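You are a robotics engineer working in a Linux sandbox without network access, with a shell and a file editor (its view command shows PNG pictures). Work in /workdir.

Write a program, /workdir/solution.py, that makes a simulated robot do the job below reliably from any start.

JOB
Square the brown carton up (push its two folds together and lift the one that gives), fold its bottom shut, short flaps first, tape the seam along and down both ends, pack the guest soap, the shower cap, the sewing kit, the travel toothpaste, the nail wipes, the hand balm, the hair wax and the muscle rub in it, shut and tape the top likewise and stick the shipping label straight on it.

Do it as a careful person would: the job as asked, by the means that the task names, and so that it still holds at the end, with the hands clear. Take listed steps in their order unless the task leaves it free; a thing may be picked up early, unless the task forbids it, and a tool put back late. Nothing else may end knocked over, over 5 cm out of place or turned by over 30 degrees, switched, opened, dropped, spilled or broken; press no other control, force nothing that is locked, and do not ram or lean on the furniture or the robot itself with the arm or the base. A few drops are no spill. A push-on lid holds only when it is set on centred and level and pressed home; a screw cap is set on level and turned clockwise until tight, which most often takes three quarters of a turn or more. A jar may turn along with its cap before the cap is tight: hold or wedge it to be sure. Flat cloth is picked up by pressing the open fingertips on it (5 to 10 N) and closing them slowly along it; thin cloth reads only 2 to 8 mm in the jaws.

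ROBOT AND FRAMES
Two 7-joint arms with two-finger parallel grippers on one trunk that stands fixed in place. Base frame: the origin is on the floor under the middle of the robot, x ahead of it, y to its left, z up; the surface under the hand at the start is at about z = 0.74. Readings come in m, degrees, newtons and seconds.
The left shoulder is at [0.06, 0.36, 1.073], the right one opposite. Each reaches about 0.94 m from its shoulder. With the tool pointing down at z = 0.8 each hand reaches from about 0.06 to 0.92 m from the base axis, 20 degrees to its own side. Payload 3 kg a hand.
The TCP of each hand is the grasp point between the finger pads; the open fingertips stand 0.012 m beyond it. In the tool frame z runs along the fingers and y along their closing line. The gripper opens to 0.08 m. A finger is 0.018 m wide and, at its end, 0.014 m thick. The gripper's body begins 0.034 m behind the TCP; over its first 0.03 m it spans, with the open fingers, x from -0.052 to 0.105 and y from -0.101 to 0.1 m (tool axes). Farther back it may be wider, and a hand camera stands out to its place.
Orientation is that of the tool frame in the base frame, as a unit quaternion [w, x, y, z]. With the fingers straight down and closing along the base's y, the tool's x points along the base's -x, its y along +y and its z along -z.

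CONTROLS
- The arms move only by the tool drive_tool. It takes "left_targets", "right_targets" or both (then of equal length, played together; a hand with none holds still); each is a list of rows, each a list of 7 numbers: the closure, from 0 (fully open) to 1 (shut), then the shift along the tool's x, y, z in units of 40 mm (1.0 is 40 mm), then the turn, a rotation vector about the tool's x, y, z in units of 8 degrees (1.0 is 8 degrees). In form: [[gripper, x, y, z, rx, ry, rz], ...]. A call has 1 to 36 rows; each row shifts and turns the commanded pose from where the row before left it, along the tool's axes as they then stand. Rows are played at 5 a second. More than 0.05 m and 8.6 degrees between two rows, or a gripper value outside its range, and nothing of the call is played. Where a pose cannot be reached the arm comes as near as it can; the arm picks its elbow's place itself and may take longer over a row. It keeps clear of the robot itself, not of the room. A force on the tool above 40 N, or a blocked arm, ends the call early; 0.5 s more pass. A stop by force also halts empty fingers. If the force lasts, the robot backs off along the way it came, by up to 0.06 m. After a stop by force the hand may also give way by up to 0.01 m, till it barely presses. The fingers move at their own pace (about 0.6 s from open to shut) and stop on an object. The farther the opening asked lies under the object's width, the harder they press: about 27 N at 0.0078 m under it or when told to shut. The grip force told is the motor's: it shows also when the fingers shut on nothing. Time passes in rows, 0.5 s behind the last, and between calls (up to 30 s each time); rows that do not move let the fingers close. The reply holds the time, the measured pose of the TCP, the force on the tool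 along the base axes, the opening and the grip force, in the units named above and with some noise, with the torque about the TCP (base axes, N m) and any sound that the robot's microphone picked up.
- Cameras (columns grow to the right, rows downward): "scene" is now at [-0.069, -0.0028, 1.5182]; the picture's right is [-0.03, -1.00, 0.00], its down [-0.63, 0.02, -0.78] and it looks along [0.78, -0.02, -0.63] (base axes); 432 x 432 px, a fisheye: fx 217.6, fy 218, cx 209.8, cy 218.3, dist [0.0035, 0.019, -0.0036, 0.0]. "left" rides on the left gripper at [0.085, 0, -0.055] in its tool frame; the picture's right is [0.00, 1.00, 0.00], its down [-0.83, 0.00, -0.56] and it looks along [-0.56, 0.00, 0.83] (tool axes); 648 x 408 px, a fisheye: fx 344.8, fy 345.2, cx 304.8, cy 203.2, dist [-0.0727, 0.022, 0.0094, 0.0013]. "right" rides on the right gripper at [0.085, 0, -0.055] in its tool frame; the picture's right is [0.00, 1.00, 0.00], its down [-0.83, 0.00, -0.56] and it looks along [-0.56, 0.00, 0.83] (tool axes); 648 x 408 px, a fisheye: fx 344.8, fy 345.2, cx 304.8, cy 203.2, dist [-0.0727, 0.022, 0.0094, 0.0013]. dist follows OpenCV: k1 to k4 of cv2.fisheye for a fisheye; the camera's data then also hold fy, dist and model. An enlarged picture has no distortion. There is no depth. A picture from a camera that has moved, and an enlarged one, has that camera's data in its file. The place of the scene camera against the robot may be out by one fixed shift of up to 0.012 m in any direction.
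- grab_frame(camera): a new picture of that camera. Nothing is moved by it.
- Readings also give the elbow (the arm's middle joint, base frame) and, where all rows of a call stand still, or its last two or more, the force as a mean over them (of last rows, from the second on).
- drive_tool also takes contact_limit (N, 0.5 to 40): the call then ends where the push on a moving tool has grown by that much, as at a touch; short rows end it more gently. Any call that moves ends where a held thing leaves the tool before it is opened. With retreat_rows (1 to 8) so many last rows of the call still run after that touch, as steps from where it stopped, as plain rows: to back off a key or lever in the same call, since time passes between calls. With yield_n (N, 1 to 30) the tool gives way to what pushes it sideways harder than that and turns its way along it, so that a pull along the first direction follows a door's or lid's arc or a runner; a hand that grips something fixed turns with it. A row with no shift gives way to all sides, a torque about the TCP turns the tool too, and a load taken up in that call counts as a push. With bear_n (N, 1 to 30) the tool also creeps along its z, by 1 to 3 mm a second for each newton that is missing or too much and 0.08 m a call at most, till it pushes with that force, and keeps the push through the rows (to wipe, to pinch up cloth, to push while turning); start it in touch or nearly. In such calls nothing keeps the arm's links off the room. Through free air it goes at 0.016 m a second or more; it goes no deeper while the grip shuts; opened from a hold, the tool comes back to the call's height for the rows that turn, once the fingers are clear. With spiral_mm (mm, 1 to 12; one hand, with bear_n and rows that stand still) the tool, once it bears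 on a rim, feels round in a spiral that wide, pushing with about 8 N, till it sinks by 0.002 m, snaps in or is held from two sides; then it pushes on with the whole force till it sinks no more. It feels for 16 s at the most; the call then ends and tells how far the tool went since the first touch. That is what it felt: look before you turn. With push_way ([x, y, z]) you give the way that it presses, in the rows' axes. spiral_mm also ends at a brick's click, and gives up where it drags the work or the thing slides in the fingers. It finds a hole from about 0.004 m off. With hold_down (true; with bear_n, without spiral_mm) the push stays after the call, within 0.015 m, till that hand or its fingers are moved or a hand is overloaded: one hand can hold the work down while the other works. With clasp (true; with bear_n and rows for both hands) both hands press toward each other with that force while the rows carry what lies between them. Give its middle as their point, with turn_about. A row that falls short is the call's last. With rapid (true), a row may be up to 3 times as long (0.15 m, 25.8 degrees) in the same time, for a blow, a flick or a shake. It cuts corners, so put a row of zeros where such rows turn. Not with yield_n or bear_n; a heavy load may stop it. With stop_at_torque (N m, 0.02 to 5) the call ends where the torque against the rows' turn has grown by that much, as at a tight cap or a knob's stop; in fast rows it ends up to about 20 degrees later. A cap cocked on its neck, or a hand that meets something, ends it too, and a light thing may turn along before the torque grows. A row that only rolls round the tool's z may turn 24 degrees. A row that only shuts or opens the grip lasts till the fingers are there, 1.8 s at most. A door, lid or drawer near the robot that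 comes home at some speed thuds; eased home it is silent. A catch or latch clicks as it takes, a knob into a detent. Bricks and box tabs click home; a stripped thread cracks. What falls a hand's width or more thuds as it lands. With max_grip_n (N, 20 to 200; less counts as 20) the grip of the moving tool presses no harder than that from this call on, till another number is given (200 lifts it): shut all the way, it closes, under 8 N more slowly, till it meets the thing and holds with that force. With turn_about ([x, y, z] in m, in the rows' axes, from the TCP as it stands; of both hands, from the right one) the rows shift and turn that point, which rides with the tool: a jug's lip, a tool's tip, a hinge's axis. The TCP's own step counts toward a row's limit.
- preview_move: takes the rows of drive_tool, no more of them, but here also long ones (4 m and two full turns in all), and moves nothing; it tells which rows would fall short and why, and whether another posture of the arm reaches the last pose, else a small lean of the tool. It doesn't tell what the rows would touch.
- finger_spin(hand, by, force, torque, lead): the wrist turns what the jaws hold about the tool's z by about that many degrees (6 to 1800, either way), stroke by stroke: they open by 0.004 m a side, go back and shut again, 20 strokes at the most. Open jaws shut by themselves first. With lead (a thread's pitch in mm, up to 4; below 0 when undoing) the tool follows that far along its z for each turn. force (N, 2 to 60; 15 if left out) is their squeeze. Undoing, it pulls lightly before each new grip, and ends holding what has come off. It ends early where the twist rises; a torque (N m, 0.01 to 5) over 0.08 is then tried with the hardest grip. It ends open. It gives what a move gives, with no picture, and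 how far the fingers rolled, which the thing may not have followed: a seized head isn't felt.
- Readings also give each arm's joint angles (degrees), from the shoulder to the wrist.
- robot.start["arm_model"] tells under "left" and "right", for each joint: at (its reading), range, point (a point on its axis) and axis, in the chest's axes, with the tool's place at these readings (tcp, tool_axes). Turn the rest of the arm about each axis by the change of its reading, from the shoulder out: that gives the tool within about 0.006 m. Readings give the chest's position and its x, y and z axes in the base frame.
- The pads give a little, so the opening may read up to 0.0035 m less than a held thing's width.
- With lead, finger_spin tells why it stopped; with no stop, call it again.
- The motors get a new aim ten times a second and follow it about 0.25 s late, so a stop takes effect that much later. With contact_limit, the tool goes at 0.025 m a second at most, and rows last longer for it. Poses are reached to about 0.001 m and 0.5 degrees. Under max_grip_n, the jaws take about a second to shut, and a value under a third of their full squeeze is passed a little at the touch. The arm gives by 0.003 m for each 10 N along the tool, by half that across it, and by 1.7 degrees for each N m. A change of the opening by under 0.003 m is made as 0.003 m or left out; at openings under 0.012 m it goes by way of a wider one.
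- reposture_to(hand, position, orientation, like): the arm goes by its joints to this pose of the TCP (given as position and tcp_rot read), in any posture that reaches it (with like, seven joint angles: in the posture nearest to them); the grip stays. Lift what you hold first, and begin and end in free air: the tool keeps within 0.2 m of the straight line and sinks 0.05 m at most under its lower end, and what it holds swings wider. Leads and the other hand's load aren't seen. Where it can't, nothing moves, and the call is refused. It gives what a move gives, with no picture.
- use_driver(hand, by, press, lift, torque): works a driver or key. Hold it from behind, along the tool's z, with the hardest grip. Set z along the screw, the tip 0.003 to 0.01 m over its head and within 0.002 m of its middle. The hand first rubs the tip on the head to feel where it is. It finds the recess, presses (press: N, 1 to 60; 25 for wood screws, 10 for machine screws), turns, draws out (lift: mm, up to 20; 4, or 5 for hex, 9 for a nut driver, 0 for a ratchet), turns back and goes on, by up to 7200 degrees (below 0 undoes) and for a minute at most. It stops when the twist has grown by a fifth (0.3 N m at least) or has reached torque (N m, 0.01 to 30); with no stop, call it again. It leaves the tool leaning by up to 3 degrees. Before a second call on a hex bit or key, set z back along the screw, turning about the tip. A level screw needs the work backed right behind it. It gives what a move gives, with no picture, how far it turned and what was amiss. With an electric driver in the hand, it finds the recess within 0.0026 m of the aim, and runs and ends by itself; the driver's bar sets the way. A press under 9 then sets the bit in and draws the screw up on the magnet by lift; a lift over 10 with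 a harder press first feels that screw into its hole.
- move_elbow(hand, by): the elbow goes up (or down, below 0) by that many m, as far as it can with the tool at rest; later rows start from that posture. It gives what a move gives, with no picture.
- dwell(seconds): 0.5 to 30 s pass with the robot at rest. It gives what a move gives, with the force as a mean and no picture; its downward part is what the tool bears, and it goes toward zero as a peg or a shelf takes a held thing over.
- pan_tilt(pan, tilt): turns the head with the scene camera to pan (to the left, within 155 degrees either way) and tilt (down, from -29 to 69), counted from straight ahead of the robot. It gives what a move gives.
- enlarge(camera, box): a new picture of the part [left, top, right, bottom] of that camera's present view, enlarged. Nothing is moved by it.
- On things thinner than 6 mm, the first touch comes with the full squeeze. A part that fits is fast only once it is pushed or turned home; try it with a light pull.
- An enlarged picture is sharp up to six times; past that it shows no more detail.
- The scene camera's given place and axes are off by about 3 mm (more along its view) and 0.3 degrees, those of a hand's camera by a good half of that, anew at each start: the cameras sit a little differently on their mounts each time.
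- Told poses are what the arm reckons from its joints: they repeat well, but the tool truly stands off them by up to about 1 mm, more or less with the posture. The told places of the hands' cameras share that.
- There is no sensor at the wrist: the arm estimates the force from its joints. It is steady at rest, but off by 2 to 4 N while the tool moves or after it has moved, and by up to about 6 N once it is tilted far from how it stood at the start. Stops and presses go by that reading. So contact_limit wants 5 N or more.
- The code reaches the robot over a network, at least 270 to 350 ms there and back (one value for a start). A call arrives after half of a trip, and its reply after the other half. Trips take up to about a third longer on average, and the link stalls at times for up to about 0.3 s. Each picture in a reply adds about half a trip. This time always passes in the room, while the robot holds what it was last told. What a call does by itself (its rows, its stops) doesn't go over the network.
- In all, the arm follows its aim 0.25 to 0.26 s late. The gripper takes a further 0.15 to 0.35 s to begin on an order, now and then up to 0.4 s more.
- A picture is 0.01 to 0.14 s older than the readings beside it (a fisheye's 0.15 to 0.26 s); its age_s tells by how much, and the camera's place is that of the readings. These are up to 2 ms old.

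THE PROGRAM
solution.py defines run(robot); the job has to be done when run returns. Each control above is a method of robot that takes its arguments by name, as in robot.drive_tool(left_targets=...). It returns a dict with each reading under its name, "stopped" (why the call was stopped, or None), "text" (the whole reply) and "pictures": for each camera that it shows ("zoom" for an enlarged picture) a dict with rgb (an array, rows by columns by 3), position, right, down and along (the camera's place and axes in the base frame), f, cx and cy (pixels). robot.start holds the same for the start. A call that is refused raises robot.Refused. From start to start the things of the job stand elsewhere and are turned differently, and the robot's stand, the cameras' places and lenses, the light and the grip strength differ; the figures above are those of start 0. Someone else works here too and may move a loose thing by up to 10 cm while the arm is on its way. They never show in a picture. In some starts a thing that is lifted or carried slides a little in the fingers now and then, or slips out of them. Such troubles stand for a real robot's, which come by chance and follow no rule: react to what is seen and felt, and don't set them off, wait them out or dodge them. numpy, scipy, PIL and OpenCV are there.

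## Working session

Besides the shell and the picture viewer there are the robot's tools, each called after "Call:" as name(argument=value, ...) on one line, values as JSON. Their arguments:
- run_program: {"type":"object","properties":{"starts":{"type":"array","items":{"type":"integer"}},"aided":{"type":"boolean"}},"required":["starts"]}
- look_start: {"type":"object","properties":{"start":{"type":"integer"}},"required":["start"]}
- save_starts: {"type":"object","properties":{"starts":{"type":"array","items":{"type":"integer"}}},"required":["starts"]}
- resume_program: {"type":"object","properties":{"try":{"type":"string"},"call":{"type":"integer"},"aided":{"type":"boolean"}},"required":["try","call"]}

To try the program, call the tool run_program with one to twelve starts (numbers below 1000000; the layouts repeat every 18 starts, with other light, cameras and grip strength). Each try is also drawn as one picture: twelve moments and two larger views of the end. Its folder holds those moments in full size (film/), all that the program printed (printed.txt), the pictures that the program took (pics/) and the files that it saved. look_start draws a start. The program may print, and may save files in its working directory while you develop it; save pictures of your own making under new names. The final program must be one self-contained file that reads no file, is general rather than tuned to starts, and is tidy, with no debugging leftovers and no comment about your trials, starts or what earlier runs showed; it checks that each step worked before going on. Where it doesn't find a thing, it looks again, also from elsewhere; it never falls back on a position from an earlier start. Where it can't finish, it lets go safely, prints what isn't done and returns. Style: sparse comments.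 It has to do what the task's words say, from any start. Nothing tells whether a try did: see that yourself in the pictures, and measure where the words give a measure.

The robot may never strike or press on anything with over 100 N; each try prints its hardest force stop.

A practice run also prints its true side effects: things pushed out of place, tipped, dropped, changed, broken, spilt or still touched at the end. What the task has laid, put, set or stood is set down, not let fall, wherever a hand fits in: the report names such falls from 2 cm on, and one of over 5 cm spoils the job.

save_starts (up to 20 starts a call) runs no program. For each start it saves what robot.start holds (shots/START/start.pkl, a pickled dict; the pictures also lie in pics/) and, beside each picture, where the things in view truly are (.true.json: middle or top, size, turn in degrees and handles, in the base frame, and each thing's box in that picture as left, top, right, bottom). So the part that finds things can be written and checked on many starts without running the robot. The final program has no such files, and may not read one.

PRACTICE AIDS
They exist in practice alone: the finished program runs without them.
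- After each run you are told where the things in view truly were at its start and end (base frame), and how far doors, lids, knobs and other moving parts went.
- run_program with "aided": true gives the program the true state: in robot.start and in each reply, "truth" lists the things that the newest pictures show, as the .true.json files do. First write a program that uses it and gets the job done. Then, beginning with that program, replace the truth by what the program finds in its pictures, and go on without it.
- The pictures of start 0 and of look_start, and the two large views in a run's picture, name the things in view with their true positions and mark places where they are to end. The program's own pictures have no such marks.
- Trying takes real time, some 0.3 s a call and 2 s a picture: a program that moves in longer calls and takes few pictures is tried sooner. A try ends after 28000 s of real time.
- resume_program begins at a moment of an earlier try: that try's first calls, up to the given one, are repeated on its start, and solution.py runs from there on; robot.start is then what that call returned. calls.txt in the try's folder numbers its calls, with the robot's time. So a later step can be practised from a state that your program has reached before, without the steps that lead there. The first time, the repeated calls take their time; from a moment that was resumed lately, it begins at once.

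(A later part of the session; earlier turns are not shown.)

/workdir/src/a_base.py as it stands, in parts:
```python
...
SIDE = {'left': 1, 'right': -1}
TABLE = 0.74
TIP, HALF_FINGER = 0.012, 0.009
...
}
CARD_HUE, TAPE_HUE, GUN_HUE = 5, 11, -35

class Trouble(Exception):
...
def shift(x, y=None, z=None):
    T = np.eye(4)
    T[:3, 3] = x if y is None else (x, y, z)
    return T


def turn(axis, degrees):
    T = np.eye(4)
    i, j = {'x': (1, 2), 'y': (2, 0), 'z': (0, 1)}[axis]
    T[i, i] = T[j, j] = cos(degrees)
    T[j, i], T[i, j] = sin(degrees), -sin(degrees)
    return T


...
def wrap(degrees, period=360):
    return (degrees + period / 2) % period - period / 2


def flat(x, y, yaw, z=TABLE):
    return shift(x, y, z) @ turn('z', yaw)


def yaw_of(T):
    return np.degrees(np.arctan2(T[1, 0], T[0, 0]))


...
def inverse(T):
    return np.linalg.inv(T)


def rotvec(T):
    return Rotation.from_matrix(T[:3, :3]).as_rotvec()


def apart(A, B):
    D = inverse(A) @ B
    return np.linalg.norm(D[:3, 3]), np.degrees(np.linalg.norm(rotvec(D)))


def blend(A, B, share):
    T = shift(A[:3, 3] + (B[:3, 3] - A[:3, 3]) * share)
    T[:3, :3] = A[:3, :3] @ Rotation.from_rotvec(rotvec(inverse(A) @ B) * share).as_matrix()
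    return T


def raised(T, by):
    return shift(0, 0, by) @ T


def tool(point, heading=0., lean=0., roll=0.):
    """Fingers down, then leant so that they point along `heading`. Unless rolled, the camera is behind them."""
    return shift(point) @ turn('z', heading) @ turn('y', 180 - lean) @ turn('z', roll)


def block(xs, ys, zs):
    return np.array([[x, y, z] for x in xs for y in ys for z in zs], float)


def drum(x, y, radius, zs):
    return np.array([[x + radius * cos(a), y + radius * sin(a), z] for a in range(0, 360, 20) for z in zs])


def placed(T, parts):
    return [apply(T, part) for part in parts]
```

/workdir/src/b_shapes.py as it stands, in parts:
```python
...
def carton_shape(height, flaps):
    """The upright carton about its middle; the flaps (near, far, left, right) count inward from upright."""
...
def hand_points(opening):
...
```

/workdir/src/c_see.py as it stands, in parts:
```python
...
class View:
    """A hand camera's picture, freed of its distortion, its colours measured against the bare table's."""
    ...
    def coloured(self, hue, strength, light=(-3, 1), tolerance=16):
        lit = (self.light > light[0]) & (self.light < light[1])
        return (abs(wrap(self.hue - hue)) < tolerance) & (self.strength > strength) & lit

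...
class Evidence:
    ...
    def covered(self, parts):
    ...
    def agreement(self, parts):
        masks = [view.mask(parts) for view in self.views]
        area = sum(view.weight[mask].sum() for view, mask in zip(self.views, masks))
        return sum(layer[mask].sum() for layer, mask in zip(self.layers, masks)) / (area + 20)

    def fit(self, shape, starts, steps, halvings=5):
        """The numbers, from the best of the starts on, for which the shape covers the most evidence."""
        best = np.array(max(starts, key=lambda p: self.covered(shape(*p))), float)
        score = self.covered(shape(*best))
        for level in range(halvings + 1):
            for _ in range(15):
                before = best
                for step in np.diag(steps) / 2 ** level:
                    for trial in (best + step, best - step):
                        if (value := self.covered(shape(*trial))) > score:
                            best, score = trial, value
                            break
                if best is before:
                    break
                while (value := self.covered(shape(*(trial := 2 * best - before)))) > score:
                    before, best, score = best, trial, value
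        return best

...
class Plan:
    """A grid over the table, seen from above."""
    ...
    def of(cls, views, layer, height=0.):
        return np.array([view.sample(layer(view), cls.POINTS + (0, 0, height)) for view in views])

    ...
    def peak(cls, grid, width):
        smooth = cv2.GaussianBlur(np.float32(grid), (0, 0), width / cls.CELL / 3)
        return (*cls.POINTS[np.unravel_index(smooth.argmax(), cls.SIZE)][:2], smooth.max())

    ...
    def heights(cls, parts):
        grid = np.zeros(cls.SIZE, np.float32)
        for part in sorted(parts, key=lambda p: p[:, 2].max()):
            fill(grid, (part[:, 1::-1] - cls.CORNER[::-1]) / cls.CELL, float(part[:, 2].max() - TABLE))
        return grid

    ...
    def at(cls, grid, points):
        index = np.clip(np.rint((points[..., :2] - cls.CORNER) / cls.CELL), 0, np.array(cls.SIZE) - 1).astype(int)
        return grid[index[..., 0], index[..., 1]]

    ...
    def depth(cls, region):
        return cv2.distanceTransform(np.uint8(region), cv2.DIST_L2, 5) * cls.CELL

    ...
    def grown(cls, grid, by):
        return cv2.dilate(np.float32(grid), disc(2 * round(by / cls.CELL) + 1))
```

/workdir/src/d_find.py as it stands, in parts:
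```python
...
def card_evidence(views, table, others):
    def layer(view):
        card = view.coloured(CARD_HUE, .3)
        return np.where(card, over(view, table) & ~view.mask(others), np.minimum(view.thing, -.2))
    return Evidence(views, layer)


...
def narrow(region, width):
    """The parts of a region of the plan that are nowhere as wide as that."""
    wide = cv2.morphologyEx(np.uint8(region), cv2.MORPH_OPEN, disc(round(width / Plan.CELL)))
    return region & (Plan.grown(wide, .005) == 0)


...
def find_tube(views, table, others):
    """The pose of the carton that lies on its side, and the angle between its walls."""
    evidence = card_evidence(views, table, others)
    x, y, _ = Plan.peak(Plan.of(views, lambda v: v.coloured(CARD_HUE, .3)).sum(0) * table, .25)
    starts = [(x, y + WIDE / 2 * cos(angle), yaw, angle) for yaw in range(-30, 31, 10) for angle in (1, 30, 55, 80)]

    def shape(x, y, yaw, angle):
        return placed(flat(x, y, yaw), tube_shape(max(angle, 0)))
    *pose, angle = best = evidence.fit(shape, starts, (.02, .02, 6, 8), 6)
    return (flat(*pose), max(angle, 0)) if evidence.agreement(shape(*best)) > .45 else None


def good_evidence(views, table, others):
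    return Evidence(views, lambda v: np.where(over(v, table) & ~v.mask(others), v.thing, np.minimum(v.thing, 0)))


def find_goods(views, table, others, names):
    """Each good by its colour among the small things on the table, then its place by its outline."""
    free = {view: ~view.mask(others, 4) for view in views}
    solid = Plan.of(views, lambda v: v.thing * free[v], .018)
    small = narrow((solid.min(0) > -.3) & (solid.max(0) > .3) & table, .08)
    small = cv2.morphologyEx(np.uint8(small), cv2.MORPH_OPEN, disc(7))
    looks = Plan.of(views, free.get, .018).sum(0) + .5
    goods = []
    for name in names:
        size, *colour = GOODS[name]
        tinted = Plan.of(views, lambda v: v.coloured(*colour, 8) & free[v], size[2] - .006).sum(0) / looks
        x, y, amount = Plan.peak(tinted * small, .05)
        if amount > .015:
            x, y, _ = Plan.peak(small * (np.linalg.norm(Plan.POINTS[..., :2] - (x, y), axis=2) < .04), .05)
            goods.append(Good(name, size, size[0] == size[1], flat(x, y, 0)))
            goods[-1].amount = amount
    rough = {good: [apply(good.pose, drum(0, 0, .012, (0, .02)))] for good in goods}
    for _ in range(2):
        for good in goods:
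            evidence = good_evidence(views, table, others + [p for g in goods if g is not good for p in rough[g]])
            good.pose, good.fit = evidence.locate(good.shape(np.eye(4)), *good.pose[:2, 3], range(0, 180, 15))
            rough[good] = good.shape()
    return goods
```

```bash
cd /workdir
python3 - <<'E'
import re
p='/workdir/src/a_base.py'; s=open(p).read()
s=s.replace('''CARD_HUE, TAPE_HUE''','''# name: where in the carton its middle goes, and how far behind that the fingers hold it
BERTHS = {
    'guest soap': (0, -.023, -.008), 'shower cap': (.07, -.023, .017), 'sewing kit': (-.07, -.023, .017),
    'travel toothpaste': (.047, -.027, 0), 'nail wipes': (-.047, -.027, 0),
    'hand balm': (.052, .023, 0), 'hair wax': (.005, .023, 0), 'muscle rub': (-.052, .023, 0),
}
CARD_HUE, TAPE_HUE''')
s=s.replace('''def block(xs''','''def fingertip(point, heading=0., lean=0., edge=0):
    """The tool with its tip at a point: the tip's middle, or its edge toward (1) or away from (-1) the heading."""
    return tool(point, heading, lean) @ shift(edge * HALF_FINGER, 0, -TIP)


def both(path):
    return {hand: path(side) for hand, side in SIDE.items()}


def block(xs''')
open(p,'w').write(s)
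E
cat > src/e_arms.py <<'E'


# ---------------------------------------------------------------- moving

def heading_of(T):
    return np.degrees(np.arctan2(-T[..., 1, 0] - T[..., 0, 1], T[..., 1, 1] - T[..., 0, 0]))


def from_shoulder(hand, point):
    return point - (.06, .36 * SIDE[hand], 1.073)


def twist(hand, T):
    """How far the wrist is rolled from the middle of its range."""
    out = from_shoulder(hand, T[..., :3, 3])
    return wrap(heading_of(T) - np.degrees(np.arctan2(out[..., 1], out[..., 0])) + 45 * SIDE[hand])


def reachable(hand, T):
    wrist = from_shoulder(hand, T[..., :3, 3] - .2104 * T[..., :3, 2])
    along = (wrist * T[..., :3, 2]).sum(-1)
    across = np.sqrt((wrist ** 2).sum(-1) - along ** 2)
    return (np.hypot(along, across - .088) < .705) & (abs(twist(hand, T)) < 145)


def sweep(hand, A, B):
    """Poses from A to B, with the wrist rolling the way round that it can."""
    by = wrap(heading_of(B) - heading_of(A))
    if max(A[2, 2], B[2, 2]) < -.6:
        by += 360 * round((twist(hand, B) - twist(hand, A) - by) / 360)
    return [blend(A, B @ turn('z', by), share) @ turn('z', -by * share) for share in np.linspace(0, 1, 5)]


class Arms:
    def __init__(self, robot):
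        self.robot, self.now, self.said = robot, robot.start, ''
        self.aim = {hand: self.pose(hand) for hand in SIDE}
        self.opening = {hand: self.width(hand) for hand in SIDE}

    def pose(self, hand):
        T = shift(self.now[hand + '_position'])
        T[:3, :3] = Rotation.from_quat(np.roll(self.now[hand + '_tcp_rot'], -1)).as_matrix()
        return T

    def width(self, hand):
        return self.now[hand + '_width']

    def force(self, hand):
        return np.array(self.now[hand + '_force'])

    def view(self, hand):
        return View(self.robot.grab_frame(camera=hand)['pictures'][hand], self.pose(hand), self.width(hand))

    def sync(self, *hands):
        for hand in hands:
            self.aim[hand] = self.pose(hand)

    def row(self, hand, T):
        step, self.aim[hand] = inverse(self.aim[hand]) @ T, T
        return [float(v) for v in (np.clip(1 - self.opening[hand] / .08, 0, 1), *step[:3, 3] / .04, *np.degrees(rotvec(step)) / 8)]

    def go(self, left=None, right=None, speed=.22, spin=40., rest=0, **options):
        """Drives the hands, in step, through a pose or a list of poses each."""
        paths = {hand: [self.aim[hand], *np.reshape(path, (-1, 4, 4))]
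                 for hand, path in zip(SIDE, (left, right)) if path is not None}
        legs = max(map(len, paths.values())) - 1
        paths = {hand: path + path[-1:] * (legs + 2 - len(path)) for hand, path in paths.items()}
        rows = [5 * max(max(np.divide(apart(*path[i:i + 2]), (speed, spin))) for path in paths.values()) for i in range(legs)]
        marks = np.cumsum([0] + [n + 1e-9 if n < 2 else np.ceil(n) for n in rows])
        steps = np.interp(np.linspace(0, marks[-1], int(np.ceil(marks[-1])) + 1)[1:], marks, range(legs + 1))
        steps = [*steps] + [legs] * rest
        for first in range(0, len(steps), 36):
            targets = {hand + '_targets': [self.row(hand, blend(*path[int(s):int(s) + 2], s % 1)) for s in steps[first:first + 36]]
                       for hand, path in paths.items()}
            self.now = self.robot.drive_tool(**targets, **options)
            self.said += self.now['text']
            if self.now['stopped']:
                self.sync(*paths)
                raise Trouble(self.now['stopped'])
            if 'out of reach' in self.now['text']:
                self.sync(*paths)
        if any((np.array(apart(self.aim[hand], path[-1])) > (.006, 4)).any() for hand, path in paths.items()):
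            raise Trouble('a pose is out of reach')

    def travel(self, height, speed=.22, **goals):
        """Up to a height, across and down to the goals, all of it in free air."""
        def lifted(T):
            return raised(T, max(0, height - T[2, 3]))
        self.go(**{hand: sweep(hand, lifted(self.aim[hand]), lifted(goal)) + [goal] for hand, goal in goals.items()},
                speed=speed, rest=1)
        self.sync(*goals)

    def move_by(self, speed=.15, **shifts):
        self.go(**{hand: shift(by) @ self.aim[hand] for hand, by in shifts.items()}, speed=speed)

    def jaws(self, hand, opening):
        self.opening[hand] = opening
        self.go(**{hand: self.aim[hand]}, rest=3)
        return self.width(hand)

    def reposture(self, hand, T, like):
        try:
            self.now = self.robot.reposture_to(hand=hand, position=T[:3, 3].tolist(), like=like,
                                               orientation=np.roll(Rotation.from_matrix(T[:3, :3]).as_quat(), 1).tolist())
        except self.robot.Refused as refusal:
            raise Trouble(str(refusal))
        self.sync(hand)
        if self.now['stopped']:
            raise Trouble(self.now['stopped'])
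E
cat > src/f_plan.py <<'E'


# ---------------------------------------------------------------- choosing grips and places

@dataclass
class Grip:
    hand: str
    pose: np.ndarray  # of the tool, in the good's frame
    width: float
    opening: float
    cost: float


class Obstacles:
    def __init__(self, heights):
        self.heights = heights
        self.tight, self.roomy = Plan.grown(heights, .003), Plan.grown(heights, .01)

    def cost(self, hand, poses, opening):
        """For each pose of the tool: 0 where the hand has room, 1 where it has little, else infinite."""
        cost = np.full(len(poses), np.inf)
        fine = reachable(hand, poses) & reachable(hand, raised(poses, .18))
        points = hand_points(opening) @ poses[fine, :3, :3].transpose(0, 2, 1) + poses[fine, None, :3, 3]
        tight, roomy = ((points[..., 2] - TABLE - Plan.at(grid, points)).min(1) > .002 for grid in (self.tight, self.roomy))
        cost[fine] = np.where(roomy, 0, np.where(tight, 1, np.inf))
        return cost


def grips(good, obstacles, packing):
    """The ways to take a good where it stands, the best first. For packing it is taken across, and nearly from above."""
    length, width, height = good.size
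    steepest = (15 if good.round else 25) if packing else 45
    ways = [(heading, width, 0) for heading in range(0, 360, 15 if good.round else 180)]
    if not good.round and not packing and length < .072:
        ways += [(90, length, 1), (270, length, 1)]
    offsets = [BERTHS[good.name][2]] if packing else [0] if good.round else [0, -.01, .01]
    found = []
    for hand in SIDE:
        for heading, across, penalty in ways:
            tries = [(lean, offset) for lean in range(-steepest, steepest + 1, 5) for offset in offsets]
            poses = np.array([turn('z', heading) @ tool((-offset, 0, min(height - .002, .032)), 0, lean) for lean, offset in tries])
            for slack in (.024, .012):
                opening = min(across + slack, .08)
                costs = obstacles.cost(hand, good.pose @ poses, opening) + abs(twist(hand, good.pose @ poses)) / 300
                costs += [abs(lean) / 30 + abs(offset) * 30 + (.04 - opening + across) * 50 + penalty for lean, offset in tries]
                best = costs.argmin()
                if costs[best] < np.inf:
                    far_side = SIDE[hand] * good.pose[1, 3] < -.02
                    found.append(Grip(hand, poses[best], across, opening, costs[best] + far_side))
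    return sorted(found, key=lambda grip: grip.cost)


def free_place(good, grip, obstacles, allowed, later):
    """A place within `allowed` to which this grip can bring the good, and from which it can be packed `later`."""
    length, width, height = good.size
    yaws = [90, 270] if good.round else range(0, 360, 30)
    cells = Plan.POINTS[::5, ::5][allowed[::5, ::5]]
    places = np.array([turn('z', yaw - heading_of(grip.pose) * good.round) for yaw in yaws])[:, None].repeat(len(cells), 1)
    places[..., :3, 3] = cells
    places = places.reshape(-1, 4, 4)
    outline = drum(0, 0, width / 2, [0]) if good.round else block(np.linspace(-.5, .5, 7) * length, (-width / 2, width / 2), [0])
    rim = outline @ places[:, :3, :3].transpose(0, 2, 1) + places[:, None, :3, 3]
    gap = Plan.at(Plan.depth(obstacles.heights < .002), rim).min(1)
    fine = Plan.at(allowed, rim).all(1) & (gap > .012) & (Plan.at(obstacles.heights, places[:, :3, 3]) < .002)
    places, gap = places[fine], gap[fine]
    cost = obstacles.cost(grip.hand, places @ grip.pose, grip.opening)
    back = np.array([turn('z', heading + heading_of(grip.pose) * good.round) @ tool((0, 0, height - .002)) for heading in (0, 180)])
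    cost += np.min([later.cost(grip.hand, places @ again, width + .024) for again in back], 0)
    cost += np.interp(gap, (.012, .036, .1), (2, 0, .6)) + abs(places[:, 0, 0]) * (not good.round) * .3
    cost += abs(twist(grip.hand, places @ grip.pose) - twist(grip.hand, good.pose @ grip.pose)) / 400
    cost += np.linalg.norm(places[:, :2, 3] - good.pose[:2, 3], axis=1)
    return (cost.min(), places[cost.argmin()]) if len(cost) else (np.inf, None)
E
```

```text
(no output)
```

```bash
cd /workdir; python3 - <<'E'
p='/workdir/src/f_plan.py'; s=open(p).read()
i=s.index('def free_place')
s=s[:i]+'''def free_place(good, grip, now, later, allowed):
    """The best place within `allowed` to which this grip can bring the good now, and from which it can be packed later."""
    length, width, height = good.size
    cells = Plan.POINTS[::5, ::5][allowed[::5, ::5]]
    places = np.repeat([turn('z', yaw) for yaw in range(0, 360, 30)], len(cells), 0)
    places[:, :3, 3] = np.tile(cells, (12, 1))
    foot = drum(0, 0, width / 2, [0]) if good.round else block(np.linspace(-.5, .5, 7) * length, (-width / 2, width / 2), [0])
    foot = foot @ places[:, :3, :3].transpose(0, 2, 1) + places[:, None, :3, 3]
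    gap = Plan.at(Plan.depth(now.heights < .002), foot).min(1)
    fine = Plan.at(allowed, foot).all(1) & (gap > .012)
    places, gap = places[fine], gap[fine]
    cost = now.cost(grip.hand, places @ grip.pose, grip.opening) + np.interp(gap, (.012, .036, .1), (2, 0, .6))
    cost += np.min([later.cost(grip.hand, places @ tool((0, 0, height - .002), heading), width + .024)
                    for heading in range(0, 360, 90 if good.round else 180)], 0)
    cost += abs(twist(grip.hand, places @ grip.pose) - twist(grip.hand, good.pose @ grip.pose)) / 400
    cost += np.linalg.norm(places[:, :2, 3] - good.pose[:2, 3], axis=1)
    return (cost.min(), places[cost.argmin()]) if len(cost) else (np.inf, None)
'''
open(p,'w').write(s)

p='/workdir/src/d_find.py'; s=open(p).read()
s=s.replace('''def good_evidence(''','''def find_carton(views, table, others, height, expected, flaps):
    """The pose of the middle of the upright carton, and the angles of its upper flaps."""
    evidence = card_evidence(views, table, others)
    x, y, _ = Plan.peak(Plan.of(views, lambda v: v.coloured(CARD_HUE, .3), height).prod(0) * table, .2)
    starts = [(*expected[:2, 3], yaw_of(expected))] + [(x, y, yaw_of(expected) + yaw) for yaw in range(-90, 90, 15)]

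    def shape(x, y, yaw, *flaps):
        return placed(flat(x, y, yaw, TABLE + height), carton_shape(height, np.clip(flaps, -100, 90)))
    pose = evidence.fit(lambda *p: shape(*p, *flaps), starts, (.008, .008, 4), 3)
    best = evidence.fit(shape, [(*pose, *flaps)], (.004, .004, 2, 16, 16, 16, 16), 4)
    if not evidence.explains(shape(*best)):
        return None
    return flat(*best[:3], TABLE + height), np.clip(best[3:], -100, 90)


def find_clutter(views, table, known):
    """Heights for whatever else hides the table: the wider, the taller it is taken to be."""
    bare = (Plan.of(views, lambda v: v.thing) < -.5).any(0) | (Plan.grown(Plan.heights(known), .015) > 0)
    return 3 * np.maximum(Plan.depth(~bare) - .008, 0) * table


def good_evidence(''')
s=s.replace("if evidence.agreement(shape(*best)) > .45 else None","if evidence.explains(shape(*best)) else None")
s=s.replace("""    small = narrow((solid.min(0) > -.3) & (solid.max(0) > .3) & table, .08)""","""    small = narrow((solid.min(0) > -.3) & (solid.max(0) > .3) & (Plan.depth(table) > .012), .08)""")
open(p,'w').write(s)

p='/workdir/src/c_see.py'; s=open(p).read()
s=s.replace('''    def fit(self''','''    def explains(self, parts):
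        share = self.covered(parts) / (sum(layer[layer > 0].sum() for layer in self.layers) + 20)
        self.debug = self.agreement(parts), share
        return self.agreement(parts) > .45 and share > .5

    def fit(self''')
open(p,'w').write(s)
E
cat > src/g_poses.py <<'E'


# ---------------------------------------------------------------- where the hands go, in the carton's frames

def way(degrees):
    return np.array([cos(degrees), sin(degrees)])


def at_folds(left, right, left_lean, right_lean):
    """A fingertip of each hand at (y, z) on the lying carton, the cameras facing each other."""
    return {'left': fingertip((0, *left), 90, -left_lean, -1), 'right': fingertip((0, *right), -90, right_lean, -1)}


def squeezing(angle, squeeze):
    """The left fold held down and the right one lifted, both pushed together."""
    left = LONG / 2 + .002 - squeeze + CARD * sin(angle) * (angle > 30), np.interp(angle, (15, 35), (.0036, .0061))
    right = -LONG / 2 - WIDE * cos(angle) + squeeze, WIDE * sin(angle) - .004
    return at_folds(left, right, 10, np.interp(angle, (10, 40), (8, 0)))


def bending(angle, wall=None, gap=0.):
    """The tube bent to an angle; it rolls up on its right lower edge, so that its right wall stands at `wall`."""
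    wall = np.interp(angle, (0, 35, 50, 60, 90, 120, 150), (0, 35, 48, 52, 65, 82, 100)) if wall is None else wall
    foot = np.array([-LONG / 2 + np.interp(angle, (35, 90, 150), (0, -.02, 0)), CARD])
    up, out, lean = way(180 - wall), CARD * way(90 - wall) + (gap, 0), .4 * max(0, angle - 70)
    left = foot + LONG * way(angle - wall) + .01 * up + out
    right = foot + WIDE * up - out - .007 * way(180 - max(wall, 90 - lean))
    return at_folds(left, right, max(10, wall - 28), -lean)


def clasping(frame, half):
    return both(lambda side: frame @ fingertip((0, side * half, 0), 90 * side, -80, -1))


def on_flap(angle, along, off, out=WIDE / 2, crease=LONG_CREASE):
    """The point (outward, up) that lies `along` a flap from its crease and `off` its outer face."""
    return (out + CARD / 2, crease) + along * way(90 + angle) + (off + CARD / 2) * way(angle)


def on_short_flap(angle, along, off):
    return on_flap(angle, along, off, LONG / 2, SHORT_CREASE)


def tucking_across(side, angle, gap=0.):
    """The back of a wide open finger on a short flap, while the seam runs from left to right."""
    out, z = on_short_flap(angle, .035, gap)
    return turn('z', -90) @ fingertip((0, side * (out + .053), z))


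def tucking(side, angle, gap=0.):
    """A finger of the open left hand on the near short flap, the shut right hand on the far one."""
    thick, aside = (.013, .0465) if side > 0 else (.026, 0)
    out, z = on_short_flap(angle, .05, gap + thick / 2 * abs(cos(angle)) + .003 * sin(angle))
    return fingertip((-side * (out + aside), 0, z), 90 * side, -20)


def on_long_flap(side, angle, along, lean, gap=0., face=1, x=0.):
    """Fingertips on the outer (1) or inner (-1) face of a long flap."""
    out, z = on_flap(angle, along, face * (CARD / 2 + gap + HALF_FINGER * abs(cos(angle + lean))) - CARD / 2)
    return fingertip((x, side * out, z), -90 * side, lean)


def folding(side, angle, gap=0.):
    return on_long_flap(side, angle, .05, np.interp(angle, (0, 90), (45, 30)), gap)


def splaying(side, angle, gap=0.):
    return on_long_flap(side, angle, .045, 15, gap, -1)


def shoving(side, angle, gap=0., x=0.):
    """Fingers that slant by 45 degrees: their backs lift a splayed long flap by its edge, then their tips fold it."""
    if angle >= -45:
        return on_long_flap(side, angle, np.interp(angle, (-45, 20), (.06, .048)), 45, gap, x=x)
    out, z = on_flap(angle, FLAP, 0) - .015 * way(45) - (HALF_FINGER + gap) * way(135)
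    return fingertip((x, side * out, z), -90 * side, 45)


def palming(gap):
    """The left hand's body across both short flaps, its shut fingers between them."""
    return tool((0, .042, SHORT_CREASE + CARD / 2 + gap), -90, -5) @ shift(0, 0, .034)


def straddling(gap, angle=90):
    """The left hand's fingers on either side of the seam at its near end, the outer one on the left flap."""
    out, z = on_flap(angle, .048, gap)
    return fingertip((-.08, out - .029, z), 0, 20, 1)


def steadying(gap):
    return fingertip((0, .05, TOP + gap), -90, 40, 1)


GUN_GRIP = tool((-.042, -.0175, .032))
ROLLER = inverse(GUN_GRIP) @ shift(.1415, -.0505, .029)
ROLLER_RADIUS, HANDLE = .012, .022


def rolling(x, z, tilt):
    """The hand that holds the gun nose down, its roller across the seam at (x, z), tilted toward the robot."""
    return shift(x, 0, z) @ turn('y', 90 - tilt) @ turn('x', -90) @ turn('z', 0) @ np.eye(4) @ inverse(ROLLER)
E
python3 - <<'E'
import sys,glob; sys.path.insert(0,'/workdir/dev')
import numpy as np
np.set_printoptions(precision=4,suppress=True)
for f in sorted(glob.glob('/workdir/src/[a-g]_*.py')): exec(open(f).read())
UP=np.array([0,0,1.])
def gun_at(point, travel, phi):
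    t = np.array([np.cos(np.radians(travel)), np.sin(np.radians(travel)), 0]); c, s = np.cos(np.radians(phi)), np.sin(np.radians(phi))
    T = shift(point); T[:3, 0] = -c * UP - s * t; T[:3, 1] = -c * t + s * UP; T[:3, 2] = np.cross(T[:3, 0], T[:3, 1])
    return T
print(gun_at([0,0,0],180,20))
for a in (90,-90):
  for sgn in (1,-1):
    for pre in (0,180):
      T=turn('y',90+sgn*20)@turn('x',a)
      if np.allclose(T,gun_at([0,0,0],180,20)): print(a,sgn)
print(gun_at([0,0,0],180,20)@inverse(shift(0.1415, -0.0505, 0.029))@GUN_GRIP)
E
```

```text
[[ 0.342   0.9397 -0.      0.    ]
 [-0.     -0.     -1.      0.    ]
 [-0.9397  0.342   0.      0.    ]
 [ 0.      0.      0.      1.    ]]
90 -1
90 -1
[[-0.342   0.9397  0.     -0.0318]
 [ 0.     -0.      1.     -0.003 ]
 [ 0.9397  0.342  -0.      0.1837]
 [ 0.      0.      0.      1.    ]]
```

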